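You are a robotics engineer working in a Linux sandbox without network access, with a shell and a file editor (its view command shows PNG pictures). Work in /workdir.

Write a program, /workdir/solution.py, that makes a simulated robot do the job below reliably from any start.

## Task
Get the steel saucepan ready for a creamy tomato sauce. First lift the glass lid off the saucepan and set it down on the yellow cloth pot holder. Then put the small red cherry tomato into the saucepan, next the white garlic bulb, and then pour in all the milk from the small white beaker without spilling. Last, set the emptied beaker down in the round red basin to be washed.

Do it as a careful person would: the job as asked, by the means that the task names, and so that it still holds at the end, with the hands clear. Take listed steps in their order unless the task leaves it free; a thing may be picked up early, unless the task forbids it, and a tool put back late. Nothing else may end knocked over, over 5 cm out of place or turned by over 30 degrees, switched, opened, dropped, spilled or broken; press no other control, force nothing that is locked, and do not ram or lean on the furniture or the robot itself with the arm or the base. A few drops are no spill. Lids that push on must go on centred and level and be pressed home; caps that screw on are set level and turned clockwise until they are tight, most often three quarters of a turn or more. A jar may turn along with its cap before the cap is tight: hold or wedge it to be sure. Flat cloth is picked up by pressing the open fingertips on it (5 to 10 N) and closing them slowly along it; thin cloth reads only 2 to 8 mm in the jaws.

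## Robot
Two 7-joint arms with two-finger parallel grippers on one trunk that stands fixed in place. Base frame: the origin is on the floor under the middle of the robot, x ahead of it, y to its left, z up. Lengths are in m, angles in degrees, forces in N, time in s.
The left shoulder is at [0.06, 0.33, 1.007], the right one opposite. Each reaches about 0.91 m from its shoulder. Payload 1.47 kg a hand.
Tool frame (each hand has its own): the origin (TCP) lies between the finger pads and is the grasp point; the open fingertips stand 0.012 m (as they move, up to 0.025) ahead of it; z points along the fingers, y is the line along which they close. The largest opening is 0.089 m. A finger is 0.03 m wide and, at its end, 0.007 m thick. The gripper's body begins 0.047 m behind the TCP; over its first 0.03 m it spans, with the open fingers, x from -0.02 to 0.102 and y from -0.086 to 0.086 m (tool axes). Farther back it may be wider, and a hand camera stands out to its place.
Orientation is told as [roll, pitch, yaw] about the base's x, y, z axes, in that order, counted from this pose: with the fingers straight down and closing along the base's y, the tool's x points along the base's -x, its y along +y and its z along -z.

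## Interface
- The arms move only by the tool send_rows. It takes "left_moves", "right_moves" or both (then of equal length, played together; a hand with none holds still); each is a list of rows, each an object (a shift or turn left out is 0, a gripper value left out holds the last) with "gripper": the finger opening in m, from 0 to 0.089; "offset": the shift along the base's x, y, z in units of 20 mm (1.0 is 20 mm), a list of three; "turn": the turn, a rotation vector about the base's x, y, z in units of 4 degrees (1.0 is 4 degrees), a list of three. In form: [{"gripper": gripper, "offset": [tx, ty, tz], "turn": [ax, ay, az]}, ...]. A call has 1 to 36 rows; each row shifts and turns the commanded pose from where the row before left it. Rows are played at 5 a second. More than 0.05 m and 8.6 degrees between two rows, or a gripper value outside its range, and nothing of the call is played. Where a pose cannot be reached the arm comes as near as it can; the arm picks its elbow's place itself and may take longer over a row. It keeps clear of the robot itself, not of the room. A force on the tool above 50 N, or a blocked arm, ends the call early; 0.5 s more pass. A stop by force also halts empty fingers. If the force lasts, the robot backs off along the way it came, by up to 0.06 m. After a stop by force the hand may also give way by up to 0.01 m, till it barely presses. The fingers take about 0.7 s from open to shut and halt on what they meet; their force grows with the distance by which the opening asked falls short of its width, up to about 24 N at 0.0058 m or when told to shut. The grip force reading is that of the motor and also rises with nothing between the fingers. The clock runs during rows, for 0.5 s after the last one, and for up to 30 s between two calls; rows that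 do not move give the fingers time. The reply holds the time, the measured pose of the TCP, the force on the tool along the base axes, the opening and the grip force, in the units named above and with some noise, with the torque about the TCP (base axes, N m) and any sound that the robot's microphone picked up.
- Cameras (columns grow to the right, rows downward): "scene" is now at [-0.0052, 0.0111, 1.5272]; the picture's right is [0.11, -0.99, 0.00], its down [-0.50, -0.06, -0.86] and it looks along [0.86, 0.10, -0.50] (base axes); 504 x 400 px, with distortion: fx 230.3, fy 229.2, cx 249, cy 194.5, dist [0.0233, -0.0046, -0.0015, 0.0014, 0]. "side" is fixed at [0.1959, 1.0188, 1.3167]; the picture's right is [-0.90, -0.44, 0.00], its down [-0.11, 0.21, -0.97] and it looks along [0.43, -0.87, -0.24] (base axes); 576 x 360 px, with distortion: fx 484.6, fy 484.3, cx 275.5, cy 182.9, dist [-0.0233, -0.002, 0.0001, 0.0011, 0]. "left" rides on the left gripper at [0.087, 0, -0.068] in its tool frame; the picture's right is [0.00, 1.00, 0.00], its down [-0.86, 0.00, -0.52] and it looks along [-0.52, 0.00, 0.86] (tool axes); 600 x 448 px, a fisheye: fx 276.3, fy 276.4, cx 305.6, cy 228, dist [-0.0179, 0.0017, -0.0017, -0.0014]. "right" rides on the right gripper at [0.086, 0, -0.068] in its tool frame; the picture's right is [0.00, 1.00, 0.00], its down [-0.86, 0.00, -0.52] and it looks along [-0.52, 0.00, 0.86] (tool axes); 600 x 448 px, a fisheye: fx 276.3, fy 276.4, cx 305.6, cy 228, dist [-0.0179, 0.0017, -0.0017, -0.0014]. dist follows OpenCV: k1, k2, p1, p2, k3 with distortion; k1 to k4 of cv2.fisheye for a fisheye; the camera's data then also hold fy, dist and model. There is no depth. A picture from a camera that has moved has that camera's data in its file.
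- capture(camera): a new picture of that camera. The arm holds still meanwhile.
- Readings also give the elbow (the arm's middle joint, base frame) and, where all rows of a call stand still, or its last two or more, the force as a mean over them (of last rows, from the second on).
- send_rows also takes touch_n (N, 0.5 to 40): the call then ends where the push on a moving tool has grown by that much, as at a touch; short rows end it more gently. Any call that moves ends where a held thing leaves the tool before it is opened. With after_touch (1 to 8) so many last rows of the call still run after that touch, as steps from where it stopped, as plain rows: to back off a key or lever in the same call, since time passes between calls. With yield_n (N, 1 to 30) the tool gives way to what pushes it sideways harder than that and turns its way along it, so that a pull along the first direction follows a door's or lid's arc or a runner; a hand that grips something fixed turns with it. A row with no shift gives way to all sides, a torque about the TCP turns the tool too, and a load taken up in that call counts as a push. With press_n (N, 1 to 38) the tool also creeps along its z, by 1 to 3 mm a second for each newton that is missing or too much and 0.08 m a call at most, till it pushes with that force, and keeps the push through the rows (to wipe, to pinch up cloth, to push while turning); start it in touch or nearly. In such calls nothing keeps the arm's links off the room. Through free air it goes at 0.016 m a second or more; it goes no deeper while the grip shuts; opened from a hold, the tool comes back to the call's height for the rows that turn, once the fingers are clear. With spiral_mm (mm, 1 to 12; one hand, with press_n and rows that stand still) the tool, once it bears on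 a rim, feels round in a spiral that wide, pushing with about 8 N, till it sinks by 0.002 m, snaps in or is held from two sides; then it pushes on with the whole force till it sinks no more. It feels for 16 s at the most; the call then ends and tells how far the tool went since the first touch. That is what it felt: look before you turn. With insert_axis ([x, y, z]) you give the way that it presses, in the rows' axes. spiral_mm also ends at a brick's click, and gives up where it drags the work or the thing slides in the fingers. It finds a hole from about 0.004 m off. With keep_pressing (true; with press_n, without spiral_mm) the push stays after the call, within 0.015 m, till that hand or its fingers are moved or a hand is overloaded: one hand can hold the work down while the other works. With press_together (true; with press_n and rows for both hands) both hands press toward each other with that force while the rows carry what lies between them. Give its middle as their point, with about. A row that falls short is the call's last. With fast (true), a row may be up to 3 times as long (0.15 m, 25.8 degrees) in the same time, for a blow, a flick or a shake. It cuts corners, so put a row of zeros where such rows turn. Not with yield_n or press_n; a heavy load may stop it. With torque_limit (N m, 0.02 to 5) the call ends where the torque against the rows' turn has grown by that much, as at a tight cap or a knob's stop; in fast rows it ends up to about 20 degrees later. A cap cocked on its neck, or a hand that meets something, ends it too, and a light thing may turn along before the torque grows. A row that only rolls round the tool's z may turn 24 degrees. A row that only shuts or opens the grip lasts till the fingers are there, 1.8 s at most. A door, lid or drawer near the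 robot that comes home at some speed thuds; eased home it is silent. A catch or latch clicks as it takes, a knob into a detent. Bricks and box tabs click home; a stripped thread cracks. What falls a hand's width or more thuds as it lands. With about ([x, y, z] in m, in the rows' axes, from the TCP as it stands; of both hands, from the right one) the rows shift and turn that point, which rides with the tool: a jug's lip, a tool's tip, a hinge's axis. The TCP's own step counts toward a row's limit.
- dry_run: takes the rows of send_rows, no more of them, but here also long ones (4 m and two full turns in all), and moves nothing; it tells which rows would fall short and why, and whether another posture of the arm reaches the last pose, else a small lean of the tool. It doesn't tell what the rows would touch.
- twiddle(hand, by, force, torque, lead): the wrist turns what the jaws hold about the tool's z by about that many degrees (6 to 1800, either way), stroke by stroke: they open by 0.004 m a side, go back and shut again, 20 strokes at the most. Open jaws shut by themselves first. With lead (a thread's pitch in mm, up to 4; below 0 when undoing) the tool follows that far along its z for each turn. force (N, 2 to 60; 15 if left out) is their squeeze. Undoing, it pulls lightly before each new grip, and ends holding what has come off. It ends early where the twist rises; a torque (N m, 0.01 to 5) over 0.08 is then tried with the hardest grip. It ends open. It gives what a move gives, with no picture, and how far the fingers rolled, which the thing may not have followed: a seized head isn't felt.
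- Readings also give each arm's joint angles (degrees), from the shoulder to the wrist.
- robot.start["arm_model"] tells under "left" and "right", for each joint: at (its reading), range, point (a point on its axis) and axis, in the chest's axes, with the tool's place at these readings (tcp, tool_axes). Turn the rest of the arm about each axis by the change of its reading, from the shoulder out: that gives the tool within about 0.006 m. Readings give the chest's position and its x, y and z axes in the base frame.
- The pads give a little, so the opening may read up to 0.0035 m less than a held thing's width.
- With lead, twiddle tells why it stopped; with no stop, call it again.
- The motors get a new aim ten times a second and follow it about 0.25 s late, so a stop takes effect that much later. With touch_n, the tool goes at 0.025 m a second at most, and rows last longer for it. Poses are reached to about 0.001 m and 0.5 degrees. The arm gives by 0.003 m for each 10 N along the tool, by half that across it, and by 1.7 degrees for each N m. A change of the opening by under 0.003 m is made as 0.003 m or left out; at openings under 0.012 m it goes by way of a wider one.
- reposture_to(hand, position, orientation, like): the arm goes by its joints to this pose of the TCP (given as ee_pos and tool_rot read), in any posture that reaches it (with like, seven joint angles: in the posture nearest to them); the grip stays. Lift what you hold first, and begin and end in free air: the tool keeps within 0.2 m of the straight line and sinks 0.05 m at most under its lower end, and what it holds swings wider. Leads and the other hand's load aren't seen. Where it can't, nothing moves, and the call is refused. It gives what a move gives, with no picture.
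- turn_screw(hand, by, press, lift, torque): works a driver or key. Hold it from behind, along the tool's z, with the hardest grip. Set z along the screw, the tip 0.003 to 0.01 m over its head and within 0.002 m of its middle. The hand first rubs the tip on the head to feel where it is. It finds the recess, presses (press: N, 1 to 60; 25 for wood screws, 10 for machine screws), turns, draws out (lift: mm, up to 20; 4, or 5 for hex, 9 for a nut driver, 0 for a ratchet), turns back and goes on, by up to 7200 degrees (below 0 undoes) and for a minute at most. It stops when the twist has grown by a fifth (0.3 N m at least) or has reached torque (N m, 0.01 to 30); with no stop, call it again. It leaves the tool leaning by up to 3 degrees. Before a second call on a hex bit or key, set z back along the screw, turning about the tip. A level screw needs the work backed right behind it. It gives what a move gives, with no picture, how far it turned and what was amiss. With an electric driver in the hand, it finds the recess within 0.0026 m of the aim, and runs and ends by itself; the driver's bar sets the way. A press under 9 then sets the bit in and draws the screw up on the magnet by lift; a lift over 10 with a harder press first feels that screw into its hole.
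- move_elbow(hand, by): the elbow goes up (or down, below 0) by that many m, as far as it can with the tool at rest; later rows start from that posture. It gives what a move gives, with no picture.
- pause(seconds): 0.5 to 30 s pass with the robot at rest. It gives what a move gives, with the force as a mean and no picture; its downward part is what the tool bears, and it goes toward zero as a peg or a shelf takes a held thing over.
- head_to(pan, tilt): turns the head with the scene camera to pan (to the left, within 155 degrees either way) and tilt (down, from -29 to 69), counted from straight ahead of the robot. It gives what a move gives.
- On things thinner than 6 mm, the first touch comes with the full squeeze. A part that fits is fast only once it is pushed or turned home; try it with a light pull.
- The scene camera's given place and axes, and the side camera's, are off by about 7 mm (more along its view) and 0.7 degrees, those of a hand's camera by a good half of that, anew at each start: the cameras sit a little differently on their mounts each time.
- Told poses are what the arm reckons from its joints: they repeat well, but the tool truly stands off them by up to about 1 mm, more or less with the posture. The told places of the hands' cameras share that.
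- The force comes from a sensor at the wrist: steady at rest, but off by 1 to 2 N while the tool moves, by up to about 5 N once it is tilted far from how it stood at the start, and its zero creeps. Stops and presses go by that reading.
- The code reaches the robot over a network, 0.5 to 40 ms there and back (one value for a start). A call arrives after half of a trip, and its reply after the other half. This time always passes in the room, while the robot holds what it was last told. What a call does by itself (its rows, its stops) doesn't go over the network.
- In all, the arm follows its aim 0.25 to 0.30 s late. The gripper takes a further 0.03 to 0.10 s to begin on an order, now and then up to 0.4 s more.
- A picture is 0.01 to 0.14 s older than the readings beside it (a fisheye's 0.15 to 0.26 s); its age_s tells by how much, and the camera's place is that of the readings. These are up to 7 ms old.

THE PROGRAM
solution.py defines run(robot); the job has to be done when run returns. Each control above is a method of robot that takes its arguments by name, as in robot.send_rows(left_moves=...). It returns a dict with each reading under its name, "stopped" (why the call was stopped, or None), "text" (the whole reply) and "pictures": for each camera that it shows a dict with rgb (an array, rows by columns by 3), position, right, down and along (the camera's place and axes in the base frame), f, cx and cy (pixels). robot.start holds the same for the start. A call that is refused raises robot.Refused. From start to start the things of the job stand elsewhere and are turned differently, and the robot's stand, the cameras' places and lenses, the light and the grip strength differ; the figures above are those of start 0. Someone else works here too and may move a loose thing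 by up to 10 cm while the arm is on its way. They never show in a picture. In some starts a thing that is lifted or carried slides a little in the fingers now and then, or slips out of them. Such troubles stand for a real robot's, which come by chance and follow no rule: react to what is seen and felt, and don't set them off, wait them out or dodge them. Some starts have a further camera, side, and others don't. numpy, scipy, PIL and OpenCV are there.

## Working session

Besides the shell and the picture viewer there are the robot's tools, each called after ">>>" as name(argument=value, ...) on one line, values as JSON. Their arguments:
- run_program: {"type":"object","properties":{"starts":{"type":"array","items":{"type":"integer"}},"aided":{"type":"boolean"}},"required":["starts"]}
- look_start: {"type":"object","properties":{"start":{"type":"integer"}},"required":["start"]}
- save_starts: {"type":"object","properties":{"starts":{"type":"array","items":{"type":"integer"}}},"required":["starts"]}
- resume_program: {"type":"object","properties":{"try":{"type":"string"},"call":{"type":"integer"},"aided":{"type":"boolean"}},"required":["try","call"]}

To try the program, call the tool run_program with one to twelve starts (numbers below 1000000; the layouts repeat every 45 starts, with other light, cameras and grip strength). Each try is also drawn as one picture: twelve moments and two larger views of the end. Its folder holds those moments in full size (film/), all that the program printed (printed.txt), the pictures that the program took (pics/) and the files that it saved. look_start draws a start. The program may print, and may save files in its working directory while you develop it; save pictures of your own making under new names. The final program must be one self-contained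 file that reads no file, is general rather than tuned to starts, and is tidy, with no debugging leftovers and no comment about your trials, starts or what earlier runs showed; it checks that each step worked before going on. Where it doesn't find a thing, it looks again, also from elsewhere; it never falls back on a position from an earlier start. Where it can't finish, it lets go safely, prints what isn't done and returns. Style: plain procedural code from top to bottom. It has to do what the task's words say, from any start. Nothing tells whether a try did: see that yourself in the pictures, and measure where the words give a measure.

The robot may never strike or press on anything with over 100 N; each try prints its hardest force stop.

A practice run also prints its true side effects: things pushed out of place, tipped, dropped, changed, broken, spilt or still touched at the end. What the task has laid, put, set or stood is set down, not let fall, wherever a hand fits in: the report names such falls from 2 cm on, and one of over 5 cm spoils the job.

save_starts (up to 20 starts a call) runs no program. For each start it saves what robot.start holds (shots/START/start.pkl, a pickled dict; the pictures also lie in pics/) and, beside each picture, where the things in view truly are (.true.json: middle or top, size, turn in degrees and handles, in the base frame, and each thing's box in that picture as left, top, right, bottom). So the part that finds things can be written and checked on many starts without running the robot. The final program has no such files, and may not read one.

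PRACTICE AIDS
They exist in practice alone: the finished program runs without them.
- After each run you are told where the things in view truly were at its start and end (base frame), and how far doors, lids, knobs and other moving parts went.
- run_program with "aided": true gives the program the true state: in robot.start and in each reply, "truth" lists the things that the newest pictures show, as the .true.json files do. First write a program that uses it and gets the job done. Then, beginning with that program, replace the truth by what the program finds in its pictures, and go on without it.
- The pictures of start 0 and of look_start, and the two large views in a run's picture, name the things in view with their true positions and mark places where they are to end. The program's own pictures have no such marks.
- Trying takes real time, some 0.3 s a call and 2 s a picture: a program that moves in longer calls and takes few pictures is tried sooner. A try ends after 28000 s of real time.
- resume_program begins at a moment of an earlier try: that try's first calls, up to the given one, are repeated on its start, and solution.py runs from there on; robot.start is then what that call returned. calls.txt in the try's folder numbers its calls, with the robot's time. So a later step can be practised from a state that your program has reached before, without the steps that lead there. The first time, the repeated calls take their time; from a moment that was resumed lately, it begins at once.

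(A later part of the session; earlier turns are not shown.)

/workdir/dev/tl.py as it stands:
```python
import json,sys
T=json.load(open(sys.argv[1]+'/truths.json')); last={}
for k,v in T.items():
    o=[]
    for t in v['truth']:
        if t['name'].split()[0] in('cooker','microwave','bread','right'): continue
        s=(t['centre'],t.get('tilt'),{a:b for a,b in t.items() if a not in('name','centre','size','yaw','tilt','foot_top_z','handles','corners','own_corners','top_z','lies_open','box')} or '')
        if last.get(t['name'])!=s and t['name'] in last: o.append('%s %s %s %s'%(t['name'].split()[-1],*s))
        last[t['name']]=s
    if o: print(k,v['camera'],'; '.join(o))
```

>>> run_program(starts=[4,14,22], aided=true)

```text
start 4: the program ran to its end; ended at 341 s after 154 calls; force stops 0; side effects: none; picture: runs/009_start4/film.png
truly, at the start (base frame, m): saucepan lid middle [0.68, 0.32, 1.015], turned 0.0 degrees; yellow pot holder middle [0.719, -0.205, 0.905], its own corners [[0.797, -0.282, 0.903], [0.797, -0.281, 0.909], [0.612, -0.209, 0.909], [0.611, -0.213, 0.903]], 58% lying open; cherry tomato middle [0.584, -0.257, 0.914], turned 20.0 degrees; saucepan middle [0.68, 0.403, 0.949], turned 90.0 degrees; garlic bulb middle [0.584, 0.059, 0.926], turned 174.0 degrees; milk jug middle [0.547, 0.168, 0.943], turned 101.0 degrees; enamel basin middle [0.777, 0.028, 0.936], turned 174.0 degrees
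truly, at the end (base frame, m): saucepan lid middle [0.721, -0.203, 0.939], turned -37.0 degrees; yellow pot holder middle [0.719, -0.205, 0.905], its own corners [[0.797, -0.282, 0.903], [0.797, -0.281, 0.909], [0.612, -0.209, 0.909], [0.611, -0.213, 0.903]], 58% lying open; cherry tomato middle [0.7, 0.372, 0.918], turned -122.0 degrees; saucepan middle [0.68, 0.403, 0.949], turned 90.0 degrees; garlic bulb middle [0.672, 0.299, 0.921], turned -46.0 degrees; milk jug middle [0.795, 0.021, 0.947], turned 88.0 degrees; enamel basin middle [0.777, 0.028, 0.936], turned 174.0 degrees; cooker back left knob middle [0.45, -0.636, 0.833], turned to 0.0 degrees (shut 0.0, open 160.0); cooker back right knob middle [0.45, -0.753, 0.833], turned to 0.0 degrees (shut 0.0, open 160.0); cooker front left knob middle [0.45, -0.52, 0.833], turned to 0.0 degrees (shut 0.0, open 160.0)
truly, parts that move: cooker front left knob turns from 0 (shut) to 160 (open) degrees: 0 at the start, 0 to 0 on the way, 0 at the end; cooker back left knob turns from 0 (shut) to 160 (open) degrees: 0 at the start, 0 to 0 on the way, 0 at the end; cooker back right knob turns from 0 (shut) to 160 (open) degrees: 0 at the start, 0 to 0 on the way, 0 at the end; bread bin lid turns from 0 (shut) to 78 (open) degrees: -0 at the start, -0 to -0 on the way, -0 at the end; microwave start button slides from 0 (shut) to 2 (open) mm: -0 at the start, -0 to -0 on the way, -0 at the end; microwave stop button slides from 0 (shut) to 2 (open) mm: -0 at the start, -0 to -0 on the way, -0 at the end; cooker gas cock turns from 0 (shut) to 90 (open) degrees: 90 at the start, 90 to 90 on the way, 90 at the end; right grocery cupboard door turns from 0 (shut) to 100 (open) degrees: 0 at the start, 0 to 0 on the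 way, 0 at the end
weights 1.8 -2.220446049250313e-16

start 14: the program ran to its end; ended at 258 s after 113 calls; force stops 0; side effects: none; picture: runs/009_start14/film.png
truly, at the start (base frame, m): saucepan lid middle [0.361, 0.601, 1.015], turned 45.0 degrees; yellow pot holder middle [0.759, 0.257, 0.905], its own corners [[0.869, 0.258, 0.903], [0.868, 0.259, 0.909], [0.687, 0.179, 0.909], [0.688, 0.175, 0.903]], 58% lying open; cherry tomato middle [0.643, 0.156, 0.914], turned -171.0 degrees; saucepan middle [0.302, 0.66, 0.949], turned 135.0 degrees; garlic bulb middle [0.504, 0.281, 0.926], turned -146.0 degrees; milk jug middle [0.397, 0.367, 0.943], turned 45.0 degrees; enamel basin middle [0.631, 0.484, 0.936], turned -37.0 degrees
truly, at the end (base frame, m): saucepan lid middle [0.757, 0.255, 0.939], turned 1.0 degrees; yellow pot holder middle [0.759, 0.257, 0.905], its own corners [[0.869, 0.258, 0.903], [0.868, 0.259, 0.909], [0.687, 0.179, 0.909], [0.688, 0.175, 0.903]], 58% lying open; cherry tomato middle [0.324, 0.634, 0.919], turned 130.0 degrees; saucepan middle [0.302, 0.66, 0.949], turned 135.0 degrees; garlic bulb middle [0.399, 0.624, 0.931], turned -106.0 degrees; milk jug middle [0.645, 0.488, 0.947], turned 104.0 degrees; enamel basin middle [0.631, 0.484, 0.936], turned -37.0 degrees; bread bin lid middle [-0.031, 1.021, 1.016], turned to -0.0 degrees (shut 0.0, open 78.0)
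truly, parts that move: bread bin lid turns from 0 (shut) to 78 (open) degrees: -0 at the start, -0 to -0 on the way, -0 at the end; microwave start button slides from 0 (shut) to 2 (open) mm: -0 at the start, -0 to -0 on the way, -0 at the end; microwave stop button slides from 0 (shut) to 2 (open) mm: -0 at the start, -0 to -0 on the way, -0 at the end; cooker gas cock turns from 0 (shut) to 90 (open) degrees: 90 at the start, 90 to 90 on the way, 90 at the end; cooker front left knob turns from 0 (shut) to 160 (open) degrees: 0 at the start, 0 to 0 on the way, 0 at the end; right grocery cupboard door turns from 0 (shut) to 100 (open) degrees: 0 at the start, 0 to 0 on the way, 0 at the end
weights 2.0 0.09999999999999987

start 22: the program ran to its end; ended at 324 s after 150 calls; force stops 0; side effects: none; picture: runs/009_start22/film.png
truly, at the start (base frame, m): saucepan lid middle [0.68, 0.22, 1.015], turned 0.0 degrees; yellow pot holder middle [0.719, -0.305, 0.905], its own corners [[0.797, -0.382, 0.903], [0.797, -0.381, 0.909], [0.612, -0.309, 0.909], [0.611, -0.313, 0.903]], 58% lying open; cherry tomato middle [0.613, -0.129, 0.914], turned -85.0 degrees; saucepan middle [0.68, 0.303, 0.949], turned 90.0 degrees; garlic bulb middle [0.681, -0.157, 0.926], turned 159.0 degrees; milk jug middle [0.57, 0.06, 0.943], turned 0.0 degrees; enamel basin middle [0.881, -0.04, 0.936], turned 94.0 degrees; microwave start button middle [0.72, -0.191, 1.489], slid to -0.0 (shut 0.0, open 0.002); microwave stop button middle [0.72, -0.147, 1.489], slid to -0.0 (shut 0.0, open 0.002)
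truly, at the end (base frame, m): saucepan lid middle [0.719, -0.304, 0.939], turned -41.0 degrees; yellow pot holder middle [0.719, -0.305, 0.905], its own corners [[0.797, -0.382, 0.903], [0.797, -0.381, 0.909], [0.612, -0.309, 0.909], [0.611, -0.313, 0.903]], 58% lying open; cherry tomato middle [0.662, 0.164, 0.918], turned 38.0 degrees; saucepan middle [0.68, 0.303, 0.949], turned 90.0 degrees; garlic bulb middle [0.715, 0.214, 0.931], turned 149.0 degrees; milk jug middle [0.883, -0.041, 0.947], turned -28.0 degrees; enamel basin middle [0.881, -0.04, 0.936], turned 94.0 degrees; cooker front left knob middle [0.45, -0.62, 0.833], turned to 0.0 degrees (shut 0.0, open 160.0); cooker back left knob middle [0.45, -0.736, 0.833], turned to 0.0 degrees (shut 0.0, open 160.0)
truly, parts that move: microwave start button slides from 0 (shut) to 2 (open) mm: -0 at the start, -0 to -0 on the way, -0 at the end; microwave stop button slides from 0 (shut) to 2 (open) mm: -0 at the start, -0 to -0 on the way, -0 at the end; cooker front left knob turns from 0 (shut) to 160 (open) degrees: 0 at the start, 0 to 0 on the way, 0 at the end; cooker back left knob turns from 0 (shut) to 160 (open) degrees: 0 at the start, 0 to 0 on the way, 0 at the end; microwave time dial turns from 0 (shut) to 330 (open) degrees: -0 at the start, -0 to -0 on the way, -0 at the end; cooker gas cock turns from 0 (shut) to 90 (open) degrees: 90 at the start, 90 to 90 on the way, 90 at the end; cooker back right knob turns from 0 (shut) to 160 (open) degrees: 0 at the start, 0 to 0 on the way, 0 at the end; bread bin lid turns from 0 (shut) to 78 (open) degrees: -0 at the start, -0 to -0 on the way, -0 at the end
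weights 2.2 0.7000000000000001
```

```bash
cd /workdir
sort -n /tmp/b0.txt /tmp/b1.txt | tail -33; for s in 4 14 22; do echo == $s; ls -la --time-style=full-iso runs/009_start$s/{solution.py,film.png,log.txt} | cut -c30-; python3 dev/tl.py runs/009_start$s | cut -c1-170; done
```

```text
12 lid r31 0.6/1.8 > 1.0 g49 p31 r0 | tom l76 0.6/1.6 > 4.1 g9 p62 r45 | gar l83 0.6/1.5 > 5.6 g1 p90 r10 | bea l39 0.0/0.0 pour 0.8 > 1.4 g11 p39 r0 26s
13 lid r38 0.0/1.3 > 0.0 g68 p38 r0 | tom l76 1.2/2.1 > 4.1 g9 p62 r45 | gar l83 0.2/1.2 > 5.6 g1 p90 r10 | bea r39 0.0/0.0 pour 0.7 > 1.2 g20 p39 r15 20s
14 lid l45 0.0/1.3 > 0.0 g50 p45 r0 | tom l90 0.0/0.0 > 4.6 g9 p62 r45 | gar l83 0.0/0.0 > 5.6 g1 p90 r10 | bea l39 1.9/0.0 pour 0.5 > 1.5 g20 p39 r15 34s
15 lid r31 0.6/1.8 > 1.0 g51 p31 r0 | tom r90 0.0/0.0 RELAY 0.5 g24 p83 | tom l83 0.3/0.2 > 4.3 g9 p62 r45 | gar l83 0.0/1.0 > 5.6 g1 p90 r10 | bea l39 0.0/0.0 pour 0.8 > 1.2 g20 p39 r15 53s
16 lid r45 0.0/1.3 > 0.0 g60 p45 r0 | tom r90 0.0/0.0 RELAY 0.0 g15 p90 | tom l76 0.9/1.9 > 4.1 g9 p62 r45 | gar l83 1.5/0.6 > 5.6 g1 p90 r10 | bea r39 0.0/0.0 pour 0.2 > 1.2 g20 p39 r15 41s
17 lid r38 0.0/1.3 > 0.0 g51 p38 r0 | tom l83 0.5/1.2 > 4.3 g9 p62 r45 | gar l69 1.5/2.5 > 5.5 g3 p90 r10 | bea r39 0.0/0.0 pour 0.7 > 1.2 g20 p39 r15 17s
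18 lid r31 0.6/1.8 > 1.0 g33 p31 r0 | tom r90 0.2/0.0 RELAY 0.5 g26 p76 | tom l83 0.0/0.5 > 4.3 g9 p62 r45 | gar l83 0.0/0.1 > 5.6 g1 p90 r10 | bea l39 0.0/0.0 pour 0.8 > 2.0 g11 p39 r0 55s
19 lid r38 0.0/1.3 > 0.0 g56 p38 r0 | tom r90 0.0/0.0 RELAY 2.0 g15 p83 | tom l83 1.8/0.7 > 4.3 g9 p62 r45 | gar l83 0.0/0.6 > 5.6 g1 p90 r10 | bea r39 0.0/0.0 pour 0.7 > 1.2 g20 p39 r15 61s
20 lid r45 0.0/1.3 > 0.0 g60 p45 r0 | tom l76 1.4/2.1 > 4.1 g9 p62 r45 | gar l83 2.5/1.2 > 5.6 g1 p90 r10 | bea r39 0.0/0.0 pour 0.2 > 1.2 g20 p39 r15 34s
21 lid r38 0.0/1.3 > 0.0 g60 p38 r0 | tom r90 0.0/0.0 RELAY 0.0 g28 p90 | tom l76 0.5/0.9 > 4.1 g9 p62 r45 | gar l83 0.2/0.0 > 5.6 g1 p90 r10 | bea r39 0.0/0.0 pour 0.7 > 1.2 g17 p39 r15 59s
22 lid r38 0.0/1.3 > 0.0 g35 p38 r0 | tom l76 0.0/0.9 > 4.1 g9 p62 r45 | gar r83 0.5/0.1 RELAY 0.1 g21 p83 | gar l83 0.0/0.5 > 5.6 g1 p90 r10 | bea r35 0.0/0.0 pour 0.4 > 3.6 g4 p35 r0 40s
23 lid r31 0.6/1.8 > 1.0 g76 p31 r0 | tom l76 0.0/0.5 > 4.1 g9 p62 r45 | gar l83 0.7/0.0 > 5.6 g1 p90 r10 | bea l39 0.0/0.0 pour 0.8 > 1.2 g20 p39 r15 32s
24 lid r31 0.6/1.8 > 1.0 g58 p31 r0 | tom l76 0.2/1.1 > 4.1 g9 p62 r45 | gar l83 0.0/0.5 > 5.6 g1 p90 r10 | bea l39 0.0/0.0 pour 0.8 > 1.5 g17 p39 r15 42s
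25 lid r38 0.2/1.4 > 0.3 g55 p38 r0 | tom r90 0.0/0.0 RELAY 1.7 g12 p76 | tom l76 2.2/1.5 > 4.1 g9 p62 r45 | gar l83 1.6/2.7 > 6.1 g-1 p83 r10 | bea r39 0.0/0.0 pour 1.0 > 1.6 g17 p39 r15 53s
26 lid l45 0.0/1.3 > 0.0 g66 p45 r0 | tom l90 0.0/0.0 > 4.6 g9 p62 r45 | gar l83 0.2/0.0 > 5.6 g1 p90 r10 | bea l39 2.1/0.2 pour 0.4 > 1.2 g20 p39 r15 52s
27 lid r45 0.0/1.2 > 0.0 g56 p45 r0 | tom r90 0.0/0.0 > 4.6 g9 p62 r45 | gar r83 0.3/0.0 > 5.6 g1 p90 r10 | bea r39 1.4/0.0 pour 0.3 > 1.2 g20 p39 r15 39s
28 lid r31 0.6/1.8 > 1.0 g51 p31 r0 | tom l76 0.8/1.6 > 4.1 g9 p62 r45 | gar l83 0.3/0.9 > 5.6 g1 p90 r10 | bea l39 0.0/0.0 pour 0.8 > 1.2 g20 p39 r15 41s
29 lid r38 0.0/1.3 > 0.0 g34 p38 r0 | tom r90 0.5/0.0 RELAY 0.2 g15 p90 | tom l83 0.0/0.5 > 4.3 g9 p62 r45 | gar r83 0.0/0.0 RELAY 0.0 g30 p83 | gar l83 0.0/0.8 > 5.6 g1 p90 r10 | bea r39 0.0/0.0 pour 0.7 > 1.2 g20 p39 r15 94s
30 lid r31 0.6/1.8 > 1.0 g57 p31 r0 | tom l76 1.6/2.6 > 4.1 g9 p62 r45 | gar l83 0.0/0.0 > 5.6 g1 p90 r10 | bea l39 0.0/0.0 pour 0.8 > 1.2 g17 p39 r15 33s
31 lid r31 0.6/1.8 > 1.0 g67 p31 r0 | tom r90 0.0/0.0 RELAY 0.4 g23 p83 | tom l83 0.0/0.2 > 4.3 g9 p62 r45 | gar l83 0.0/0.0 > 5.6 g1 p90 r10 | bea l39 0.0/0.0 pour 0.8 > 1.4 g11 p39 r0 66s
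32 lid r45 0.0/1.3 > 0.0 g54 p45 r0 | tom l76 2.2/2.9 > 4.1 g9 p62 r45 | gar l83 0.3/0.9 > 5.6 g1 p90 r10 | bea r39 0.0/0.0 pour 0.2 > 1.2 g17 p39 r15 35s
33 lid r45 0.0/1.3 > 0.0 g41 p45 r0 | tom r90 0.8/0.0 RELAY 0.0 g27 p90 | tom l83 0.3/1.0 > 4.3 g9 p62 r45 | gar l69 1.3/2.3 > 5.5 g3 p90 r10 | bea r39 0.0/0.0 pour 0.2 > 1.3 g20 p39 r15 46s
34 lid r45 0.0/1.3 > 0.0 g43 p45 r0 | tom r90 0.0/0.0 RELAY 0.0 g16 p90 | tom l76 0.9/1.9 > 4.1 g9 p62 r45 | gar l83 0.3/0.5 > 5.6 g1 p90 r10 | bea r39 0.0/0.0 pour 0.2 > 1.2 g20 p39 r15 45s
35 lid r38 0.0/1.3 > 0.0 g45 p38 r0 | tom r90 0.0/0.0 RELAY 0.0 g15 p90 | tom l76 1.6/2.3 > 4.1 g9 p62 r45 | gar l83 0.2/0.5 > 5.6 g1 p90 r10 | bea r39 0.0/0.0 pour 0.7 > 1.2 g20 p39 r15 66s
36 lid r31 0.6/1.8 > 1.0 g59 p31 r0 | tom l83 0.2/0.2 > 4.3 g9 p62 r45 | gar l76 0.0/0.9 > 5.6 g2 p90 r10 | bea l39 0.0/0.0 pour 0.8 > 1.5 g17 p39 r15 35s
37 lid r38 0.0/1.3 > 0.0 g41 p38 r0 | tom l83 1.8/1.4 > 4.3 g9 p62 r45 | gar r83 0.0/0.0 RELAY 0.2 g24 p83 | gar l83 0.0/0.0 > 5.6 g1 p90 r10 | bea r39 0.0/0.0 pour 0.7 > 1.2 g17 p39 r15 54s
38 lid r38 0.0/1.3 > 0.0 g48 p38 r0 | tom l76 1.6/2.4 > 4.1 g9 p62 r45 | gar r83 0.0/0.0 RELAY 0.0 g34 p83 | gar l83 0.0/0.9 > 5.6 g1 p90 r10 | bea r39 0.0/0.0 pour 0.7 > 1.2 g20 p39 r15 47s
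39 lid r45 0.0/1.3 > 0.0 g56 p45 r0 | tom r90 0.0/0.0 RELAY 3.5 g12 p83 | tom l83 2.0/1.8 > 4.3 g9 p62 r45 | gar l83 0.3/1.2 > 5.6 g1 p90 r10 | bea r39 0.0/0.0 pour 0.2 > 1.2 g20 p39 r15 56s
40 lid r45 0.0/1.3 > 0.0 g68 p45 r0 | tom l76 0.0/0.9 > 4.1 g9 p62 r45 | gar l76 0.0/0.5 > 5.6 g2 p90 r10 | bea r39 0.0/0.0 pour 0.2 > 1.2 g20 p39 r15 24s
41 lid r25 0.3/1.5 > 0.4 g58 p25 r0 | tom l76 1.4/2.4 > 4.1 g9 p62 r45 | gar l83 0.6/1.2 > 6.1 g-1 p83 r10 | bea r39 0.0/0.0 pour 2.9 > 1.4 g11 p39 r0 25s
42 lid r38 0.0/1.3 > 0.0 g43 p38 r0 | tom r90 0.5/0.0 RELAY 0.3 g45 p76 | tom l83 0.0/0.0 > 4.3 g9 p62 r45 | gar l83 0.0/0.0 > 5.6 g1 p90 r10 | bea r39 0.7/1.4 pour 0.7 > 1.4 g11 p39 r0 60s
43 lid r25 0.3/1.5 > 0.4 g54 p25 r0 | tom r90 0.5/0.0 RELAY 0.2 g21 p90 | tom l83 0.2/0.7 > 4.3 g9 p62 r45 | gar l69 0.0/0.5 > 6.1 g1 p83 r10 | bea l39 0.0/0.0 pour 0.3 > 1.7 g11 p39 r0 42s
44 lid l45 0.0/1.3 > 0.0 g80 p45 r0 | tom l90 0.0/0.0 > 4.6 g9 p62 r45 | gar l83 0.0/0.0 > 5.6 g1 p90 r10 | bea l39 1.9/0.1 pour 0.5 > 1.2 g20 p39 r15 39s
== 4
118 1970-01-01 00:00:00.000000000 +0000 runs/009_start4/film.png
971 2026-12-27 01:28:39.226990717 +0000 runs/009_start4/log.txt
219 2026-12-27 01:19:29.952211128 +0000 runs/009_start4/solution.py
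21 left lid [0.672, -0.163, 1.049] 0 
28 left lid [0.721, -0.203, 0.939] 1 
62 right tomato [0.601, -0.056, 0.914] 0 
89 left tomato [0.686, 0.322, 1.033] 21 
95 left tomato [0.725, 0.321, 0.919] 23 
110 left bulb [0.671, 0.321, 1.045] 7 
116 left bulb [0.668, 0.32, 0.931] 0 
132 left jug [0.646, 0.419, 1.055] 2 
143 left tomato [0.7, 0.372, 0.918] 84 ; bulb [0.672, 0.299, 0.921] 135 ; jug [0.737, 0.047, 1.056] 1 
150 left jug [0.795, 0.021, 0.947] 0 
== 14
344 1970-01-01 00:00:00.000000000 +0000 runs/009_start14/film.png
062 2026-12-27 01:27:14.526987798 +0000 runs/009_start14/log.txt
219 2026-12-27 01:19:28.358971731 +0000 runs/009_start14/solution.py
20 left lid [0.701, 0.261, 1.044] 4 
27 left lid [0.757, 0.255, 0.939] 1 
49 left tomato [0.367, 0.605, 1.033] 21 
55 left tomato [0.398, 0.635, 0.919] 0 
70 left bulb [0.362, 0.602, 1.046] 7 
76 left bulb [0.36, 0.599, 0.931] 0 
91 left jug [0.373, 0.498, 1.056] 1 
102 left tomato [0.324, 0.634, 0.919] 100 ; bulb [0.399, 0.624, 0.931] 0 ; jug [0.585, 0.472, 1.056] 1 
109 left jug [0.645, 0.488, 0.947] 0 
== 22
408 1970-01-01 00:00:00.000000000 +0000 runs/009_start22/film.png
800 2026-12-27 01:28:46.118990954 +0000 runs/009_start22/log.txt
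219 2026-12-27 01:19:29.538778492 +0000 runs/009_start22/solution.py
24 right lid [0.656, -0.307, 1.045] 1 
31 right lid [0.719, -0.304, 0.939] 1 
56 left tomato [0.687, 0.218, 1.034] 14 
62 left tomato [0.729, 0.211, 0.919] 0 
86 right bulb [0.6, -0.064, 0.926] 0 
104 left bulb [0.68, 0.221, 1.045] 7 
110 left bulb [0.678, 0.221, 0.931] 0 
129 right jug [0.694, 0.115, 1.051] 0 
140 right tomato [0.662, 0.164, 0.918] 170 ; bulb [0.715, 0.214, 0.931] 0 ; jug [0.821, -0.062, 1.053] 1 
147 right jug [0.883, -0.041, 0.947] 0 
```

```bash
cd /workdir && sed -n '1,200p' runs/009_start22/log.txt | awk '{print}' | sed -e 's/send_r/s/' -e 's/ {} t / /' | cut -c1-175 | sed -n '8,62p;118,150p'
```

```text
8 repost r 0 13.8 [0.4852, -0.5732, 1.1913] [0.0, 30.6, 150.6] w 0.0887 0.0 F [0.1, -0.4, 0.3] [0.05, 0.04, 0.02] q [-29, -19, 0, 112, 0, 57, 0]  
9 repost r 0 15.2 [0.6878, -0.2645, 1.1716] [-0.2, 40.9, -174.0] w 0.0887 0.1 F [0.1, -0.5, 0.2] [0.05, 0.03, 0.07] q [1, 2, 4, 100, 0, 38, 0]  
10 repost r 0 16.9 [0.6175, 0.1666, 1.12] [-0.2, 51.9, -138.5] w 0.0887 0.1 F [-0.7, -0.6, 0.3] [0.03, -0.04, 0.05] q [41, 22, 1, 89, 0, 18, 0]  
11 s r 4 19.5 [0.6194, 0.1665, 1.1207] [-0.2, 51.9, -138.6] w 0.0748 0.0 F [-0.2, -0.3, -0.1] [0.03, -0.03, 0.04] q [41, 22, 1, 88, 0, 18, 0]  
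12 capture right
13 s r 6 {'touch_n': 8} t 22.4 [0.6469, 0.1897, 1.0803] [0.4, 52.1, -138.2] w 0.0748 0.0 F [-0.1, -0.4, 0.0] [0.01, 0.0, 0.05] q [41, 31, 0, 81, -1, 16, 0]  
14 capture right
15 s r 5 {'touch_n': 5} t 25.2 [0.675, 0.2162, 1.0511] [-0.2, 51.9, -138.6] w 0.0748 0.1 F [-0.2, -0.3, -0.4] [0.04, -0.05, 0.05] q [41, 42, 1, 69, -1, 18, 0]  
16 capture right
17 pause r 0 26.8 [0.6747, 0.2163, 1.051] [-0.2, 51.9, -138.6] w 0.0748 0.1 F [0.0, -0.3, 0.0] [0.02, 0.0, 0.07] q [41, 42, 1, 69, -1, 18, 0]  
18 s r 5 28.6 [0.6747, 0.2163, 1.051] [-0.2, 51.9, -138.6] w 0.0473 0.0 F [-0.2, -0.3, 0.0] [0.01, -0.02, 0.05] q [41, 42, 1, 69, -1, 18, 0]  
19 s r 4 30.4 [0.6749, 0.216, 1.0512] [-0.2, 51.9, -138.6] w 0.0408 21.7 F [-0.1, -0.5, 0.0] [0.04, 0.0, 0.07] q [41, 42, 1, 69, -1, 18, 1]  
20 s r 4 31.8 [0.6753, 0.2159, 1.0754] [-0.2, 51.8, -138.6] w 0.0408 22.0 F [0.0, -0.2, -3.2] [0.0, -0.01, 0.05] q [41, 41, 1, 66, -1, 21, 0]  
21 pause r 0 33.3 [0.6751, 0.2162, 1.0756] [-0.2, 51.8, -138.6] w 0.0408 21.5 F [-0.1, -0.4, -3.0] [0.01, 0.01, 0.06] q [41, 41, 1, 66, -1, 21, 1]  
22 s r 2 34.3 [0.6751, 0.2165, 1.0844] [-0.2, 51.8, -138.6] w 0.0408 22.2 F [-0.2, -0.3, -3.5] [0.03, -0.05, 0.04] q [41, 41, 1, 65, -1, 23, 1]  
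23 s r 36 42.4 [0.6497, -0.308, 1.0849] [-0.4, 52.6, -178.1] w 0.0408 22.0 F [0.3, 0.0, -2.6] [-0.03, 0.1, 0.02] q [26, -7, -25, 130, -13, 3, 10]  
24 capture right
25 s r 6 44.2 [0.7131, -0.3049, 1.0837] [0.2, 52.0, -177.6] w 0.0408 22.0 F [0.1, -0.3, -2.4] [0.0, 0.11, 0.05] q [28, 6, -26, 116, 12, 6, -9]  
26 s r 11 {'touch_n': 5} t 49.1 [0.7134, -0.305, 0.9848] [0.2, 52.0, -177.6] w 0.0408 21.6 F [0.2, -0.1, -2.7] [-0.01, 0.08, 0.04] q [4, 15, 4, 120, 38, -9, -35]  
27 s r 13 {'touch_n': 3} t 50.8 [0.7132, -0.3056, 0.9813] [0.2, 52.0, -177.6] w 0.0408 21.7 F [0.7, -0.2, -0.1] [-0.01, 0.09, 0.06] q [2, 16, 6, 120, 38, -10, -36] stopped in 
28 s r 5 53.0 [0.7132, -0.3047, 0.9815] [0.2, 52.0, -177.6] w 0.066 0.1 F [0.2, -0.2, 0.5] [-0.01, 0.09, 0.05] q [3, 16, 6, 120, 38, -10, -35]  
29 s r 5 54.8 [0.6736, -0.3065, 1.012] [0.2, 52.0, -177.5] w 0.066 0.2 F [-0.2, -0.3, 0.2] [0.0, 0.01, 0.05] q [16, 6, -8, 128, 35, -7, -31]  
30 s r 4 56.2 [0.6746, -0.3063, 1.0599] [0.3, 51.5, -177.7] w 0.066 0.1 F [0.0, -0.6, 0.3] [0.02, 0.05, 0.07] q [32, 0, -30, 127, 0, 1, 1]  
31 capture right
32 repost r 0 62.0 [0.4928, -0.5986, 1.1231] [-6.2, 35.0, 145.6] w 0.066 0.0 F [0.0, 0.3, 0.5] [-0.03, 0.05, -0.03] q [-16, -20, -15, 125, 0, 39, 0]  
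33 repost r 0 63.8 [0.2031, -0.638, 1.1771] [-0.1, 20.3, 115.1] w 0.066 0.1 F [0.1, 0.4, 0.0] [-0.06, 0.03, -0.02] q [-66, -40, 0, 123, 1, 76, -1]  
34 repost l 0 66.1 [0.4506, 0.5562, 1.1836] [-0.3, 18.2, -149.8] w 0.0887 0.0 F [-0.3, 0.0, 0.2] [0.0, -0.02, 0.0] q [-29, -17, -1, 105, -1, 74, 1]  
35 repost l 0 67.7 [0.6244, 0.2816, 1.1439] [-0.1, 16.1, 175.2] w 0.0887 0.1 F [-0.2, 0.5, 0.0] [-0.07, -0.03, -0.02] q [-2, 6, 8, 86, -1, 72, 1]  
36 repost l 0 69.3 [0.5725, -0.0961, 1.0591] [-0.1, 13.9, 140.1] w 0.0887 0.1 F [-0.3, 0.0, 0.0] [0.0, -0.03, 0.01] q [39, 28, 0, 68, 0, 70, 0]  
37 s l 5 72.3 [0.5741, -0.0968, 1.0594] [0.0, 13.9, 140.1] w 0.0547 0.0 F [-0.2, 0.0, -0.1] [0.0, -0.03, 0.01] q [39, 29, 0, 67, 0, 70, 0]  
38 capture left
39 s l 8 {'touch_n': 8} t 76.7 [0.6007, -0.1186, 0.9785] [0.0, 14.0, 140.6] w 0.0547 0.1 F [-0.1, 0.2, 0.2] [-0.02, 0.0, 0.01] q [39, 37, 1, 68, -1, 62, 1]  
40 capture left
41 s l 5 {'touch_n': 5} t 79.4 [0.6095, -0.1264, 0.928] [0.0, 14.0, 140.1] w 0.0547 0.2 F [-0.3, 0.2, 0.4] [-0.01, -0.02, 0.02] q [39, 41, 1, 69, -1, 56, 0]  
42 capture left
43 pause l 0 81.0 [0.6095, -0.1264, 0.9282] [0.0, 14.0, 140.1] w 0.0547 0.1 F [-0.2, 0.0, 0.2] [0.0, -0.02, 0.01] q [39, 41, 1, 69, -1, 56, 0]  
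44 s l 4 82.8 [0.6095, -0.1264, 0.9282] [0.0, 14.0, 140.1] w 0.034 0.1 F [-0.2, 0.1, 0.1] [0.0, -0.02, 0.01] q [39, 41, 1, 69, -1, 56, 0]  
45 s l 3 84.2 [0.6095, -0.1263, 0.9283] [0.0, 14.0, 140.1] w 0.0292 0.4 F [-0.2, 0.2, 0.1] [-0.02, -0.03, 0.01] q [39, 41, 1, 69, -1, 56, 0]  
46 s l 3 85.4 [0.6095, -0.1263, 0.9282] [0.0, 14.0, 140.1] w 0.0332 0.1 F [-0.1, 0.1, 0.2] [0.0, -0.01, 0.0] q [39, 41, 1, 69, -1, 56, 0]  
47 s l 3 87.0 [0.6095, -0.1263, 0.9284] [0.0, 14.0, 140.1] w 0.0284 1.2 F [-0.3, -0.1, 0.1] [0.0, -0.03, 0.01] q [39, 41, 1, 69, -1, 56, 0] stopped in row 3 (left hand): the h
48 s l 3 88.2 [0.6095, -0.1263, 0.9284] [0.0, 14.0, 140.1] w 0.0325 0.0 F [-0.2, 0.1, 0.1] [-0.01, -0.03, 0.01] q [39, 41, 1, 69, -1, 56, 0]  
49 s l 3 89.8 [0.6095, -0.1262, 0.9285] [0.0, 14.0, 140.1] w 0.0281 2.2 F [-0.3, 0.1, 0.1] [-0.01, -0.03, 0.0] q [39, 41, 1, 69, -1, 56, 0] stopped in row 3 (left hand): the h
50 s l 3 91.0 [0.6095, -0.1262, 0.9285] [0.0, 14.0, 140.2] w 0.0304 0.0 F [-0.1, 0.1, 0.3] [-0.01, 0.0, 0.0] q [39, 41, 1, 69, -1, 56, 0]  
51 s l 3 92.4 [0.6095, -0.1262, 0.9285] [0.0, 14.0, 140.1] w 0.0281 3.5 F [-0.2, 0.1, 0.2] [0.0, -0.02, 0.0] q [39, 41, 1, 69, -1, 56, 0]  
52 s l 4 93.8 [0.6096, -0.1262, 0.9541] [0.0, 14.0, 140.1] w 0.0281 2.9 F [0.2, 0.0, -0.1] [0.01, 0.03, 0.0] q [39, 40, 1, 66, -1, 60, 0]  
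53 pause l 0 95.3 [0.6096, -0.1261, 0.9537] [0.0, 14.0, 140.2] w 0.0281 3.2 F [-0.1, 0.1, -0.1] [0.0, -0.01, 0.0] q [39, 40, 1, 66, -1, 60, 0]  
54 s l 9 97.8 [0.5913, -0.1096, 1.0492] [0.0, 14.0, 140.1] w 0.0281 3.2 F [-0.2, -0.1, -0.2] [0.01, -0.02, 0.01] q [39, 34, 1, 60, -1, 72, 0]  
55 s l 27 105.0 [0.6792, 0.2201, 1.0476] [-0.1, 27.9, 170.0] w 0.0281 3.6 F [-0.2, -0.1, -0.1] [0.01, -0.02, 0.01] q [20, 10, -10, 103, 2, 40, -2]  
56 capture left
57 s l 4 106.4 [0.7162, 0.2133, 1.0473] [0.4, 28.2, 170.2] w 0.0281 3.5 F [-0.4, 0.0, -0.1] [-0.01, -0.05, 0.0] q [18, 17, -10, 93, 5, 42, -3]  
58 s l 11 {'touch_n': 5} t 111.4 [0.717, 0.2139, 0.9423] [-0.2, 28.1, 169.9] w 0.0281 3.4 F [-0.2, -0.1, 0.0] [0.01, -0.01, 0.01] q [18, 22, -8, 103, 6, 27, -4]  
59 s l 13 {'touch_n': 3} t 113.9 [0.7169, 0.2131, 0.9337] [-0.2, 28.1, 169.9] w 0.0281 3.1 F [-0.3, 0.1, 0.6] [-0.02, -0.03, 0.01] q [18, 23, -8, 103, 6, 26, -4] stopped in ro
60 s l 3 115.3 [0.7169, 0.2131, 0.9337] [-0.2, 28.1, 169.9] w 0.0372 0.1 F [-0.3, 0.1, 0.1] [-0.01, -0.02, 0.0] q [18, 23, -8, 103, 6, 26, -4]  
61 s l 7 117.3 [0.7169, 0.2136, 1.0593] [-0.2, 28.1, 169.9] w 0.0372 0.0 F [-0.1, 0.2, 0.0] [-0.03, 0.0, -0.01] q [18, 17, -9, 91, 4, 44, -2]  
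62 capture left
118 s r 7 {'touch_n': 8} t 249.6 [0.5317, 0.0302, 0.9895] [-0.5, 55.2, -143.0] w 0.0887 0.1 F [-0.2, 0.0, 0.2] [-0.03, 0.0, 0.03] q [35, 5, 2, 138, -1, -18, 0]  
119 capture right
120 s r 5 {'touch_n': 5} t 252.3 [0.5638, 0.0556, 0.9607] [0.2, 54.8, -142.4] w 0.0887 0.1 F [-0.3, 0.0, 0.2] [-0.02, -0.01, 0.02] q [37, 15, 1, 129, 2, -20, -2]  
121 capture right
122 pause r 0 253.9 [0.5636, 0.0555, 0.9606] [0.2, 54.8, -142.4] w 0.0887 0.0 F [-0.2, 0.1, 0.4] [-0.05, 0.01, 0.02] q [37, 15, 1, 130, 2, -20, -2]  
123 s r 3 255.3 [0.5636, 0.0555, 0.9606] [0.2, 54.8, -142.4] w 0.0796 0.1 F [-0.1, -0.1, 0.7] [-0.05, 0.05, 0.04] q [37, 15, 1, 130, 2, -20, -2]  
124 s r 4 257.1 [0.5638, 0.0553, 0.9609] [0.3, 54.9, -142.3] w 0.0733 21.7 F [-0.1, 0.2, 3.0] [-0.06, 0.03, 0.01] q [37, 15, 1, 130, 2, -20, -2]  
125 s r 4 258.5 [0.5638, 0.0554, 0.9846] [0.3, 54.8, -142.3] w 0.0733 22.5 F [-0.2, 0.2, -1.7] [-0.04, -0.01, 0.0] q [37, 12, 1, 129, 2, -16, -2]  
126 pause r 0 260.0 [0.5638, 0.0554, 0.9849] [0.3, 54.8, -142.3] w 0.0733 22.4 F [-0.3, 0.4, -1.8] [-0.06, -0.03, -0.02] q [37, 12, 1, 129, 2, -16, -2]  
127 s r 9 262.4 [0.5614, 0.0577, 1.0809] [0.4, 54.9, -142.0] w 0.0745 21.8 F [-1.8, 2.1, -1.6] [-0.13, -0.06, -0.15] q [42, 2, -4, 123, -1, 0, 0]  
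128 s r 12 265.8 [0.6879, 0.1095, 1.081] [-0.6, 54.9, -139.4] w 0.0745 22.6 F [-0.2, -0.2, -1.7] [-0.03, -0.01, 0.03] q [29, 27, 8, 89, 13, 10, -19]  
129 capture right
130 pause r 0 267.4 [0.6876, 0.1096, 1.0809] [-0.6, 54.9, -139.4] w 0.0745 22.3 F [-0.2, 0.1, -1.6] [-0.05, 0.01, 0.02] q [29, 27, 8, 89, 13, 10, -19]  
131 s r 7 269.4 [0.7107, 0.1772, 1.0754] [14.2, 53.6, -121.0] w 0.0745 21.8 F [-0.7, 0.0, -1.7] [-0.02, -0.05, -0.01] q [36, 41, 4, 68, 5, 16, -19]  
132 s r 36 277.2 [0.725, 0.1925, 1.0754] [57.3, 10.6, -55.5] w 0.0745 21.8 F [-0.4, 0.0, -1.2] [-0.01, -0.01, 0.0] q [28, 47, 16, 62, -17, 15, -73]  
133 s r 36 285.0 [0.7036, 0.2188, 1.0645] [46.4, -45.2, -14.5] w 0.0745 21.7 F [-0.1, 0.0, -0.3] [-0.01, 0.0, 0.04] q [25, 49, 23, 63, -40, 11, -120]  
134 s r 18 289.2 [0.7011, 0.2206, 1.0692] [42.1, -49.1, -8.5] w 0.0745 21.7 F [-0.3, -0.4, -0.4] [0.01, -0.02, 0.06] q [24, 49, 24, 63, -42, 12, -125]  
135 s r 36 297.0 [0.7151, 0.178, 1.074] [26.6, 50.5, -105.6] w 0.0736 22.1 F [-0.5, 0.0, -0.3] [-0.01, -0.03, 0.0] q [33, 42, 7, 67, 0, 16, -26]  
136 s r 2 298.0 [0.7111, 0.178, 1.0753] [17.4, 53.2, -117.3] w 0.0736 21.8 F [-0.6, -0.1, -0.4] [0.01, -0.06, 0.0] q [34, 41, 5, 69, 2, 16, -19]  
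137 s r 7 300.0 [0.6877, 0.1098, 1.0807] [-1.0, 54.6, -139.8] w 0.0736 22.2 F [-0.4, 0.4, -0.2] [-0.06, -0.02, -0.03] q [27, 27, 10, 89, 10, 10, -17]  
138 pause r 0 301.5 [0.688, 0.1096, 1.0805] [-0.9, 54.6, -139.8] w 0.0736 21.7 F [-0.7, 0.1, -0.1] [-0.04, -0.04, -0.03] q [27, 27, 10, 89, 10, 10, -17]  
139 s r 18 305.9 [0.8124, -0.065, 1.0809] [-0.4, 55.2, -160.5] w 0.0733 20.3 F [-1.0, -0.2, 0.6] [-0.04, 0.03, 0.02] q [23, 34, -4, 79, 9, 12, -7]  
140 capture right
141 s r 6 307.9 [0.8728, -0.0428, 1.0802] [0.4, 55.0, -160.3] w 0.0733 20.3 F [-0.1, -0.2, 0.1] [-0.03, 0.05, 0.04] q [22, 53, -6, 47, 7, 25, -3]  
142 s r 11 {'touch_n': 5} t 312.9 [0.8737, -0.0419, 0.9761] [-0.3, 55.1, -160.9] w 0.0728 20.6 F [-0.3, -0.2, 0.4] [-0.03, 0.05, 0.05] q [22, 56, -4, 58, 8, 11, -5]  
143 s r 13 {'touch_n': 3} t 314.6 [0.8734, -0.042, 0.974] [-0.3, 55.1, -160.9] w 0.0728 19.8 F [0.2, 0.1, 1.3] [-0.04, 0.07, 0.02] q [22, 57, -4, 58, 8, 11, -5] stopped in row
144 s r 4 316.4 [0.8733, -0.0419, 0.9735] [-0.3, 55.0, -160.9] w 0.0887 0.1 F [-0.2, 0.0, 0.5] [-0.04, 0.05, 0.03] q [22, 57, -4, 58, 8, 11, -5]  
145 s r 5 318.0 [0.8349, -0.0557, 1.002] [-0.3, 55.0, -160.9] w 0.0887 0.1 F [-0.3, 0.3, 0.3] [-0.05, 0.03, -0.01] q [22, 44, -3, 76, 8, 6, -6]  
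146 s r 4 319.4 [0.835, -0.0555, 1.061] [-0.2, 55.0, -160.8] w 0.0887 0.1 F [0.0, 0.3, 0.7] [-0.07, 0.08, 0.0] q [23, 40, -4, 72, 7, 13, -5]  
147 capture right
148 repost r 0 321.1 [0.627, -0.5669, 1.1815] [-2.8, 37.5, 156.5] w 0.0887 0.0 F [0.6, 0.1, 1.1] [0.0, 0.17, -0.02] q [-18, 0, -5, 97, 4, 45, -3]  
149 repost r 0 323.6 [0.2044, -0.6384, 1.1763] [-0.1, 20.0, 114.9] w 0.0887 0.0 F [-0.2, 0.5, 0.6] [-0.05, -0.01, 0.01] q [-66, -40, 0, 123, 0, 77, 0]  
150 capture scene
```

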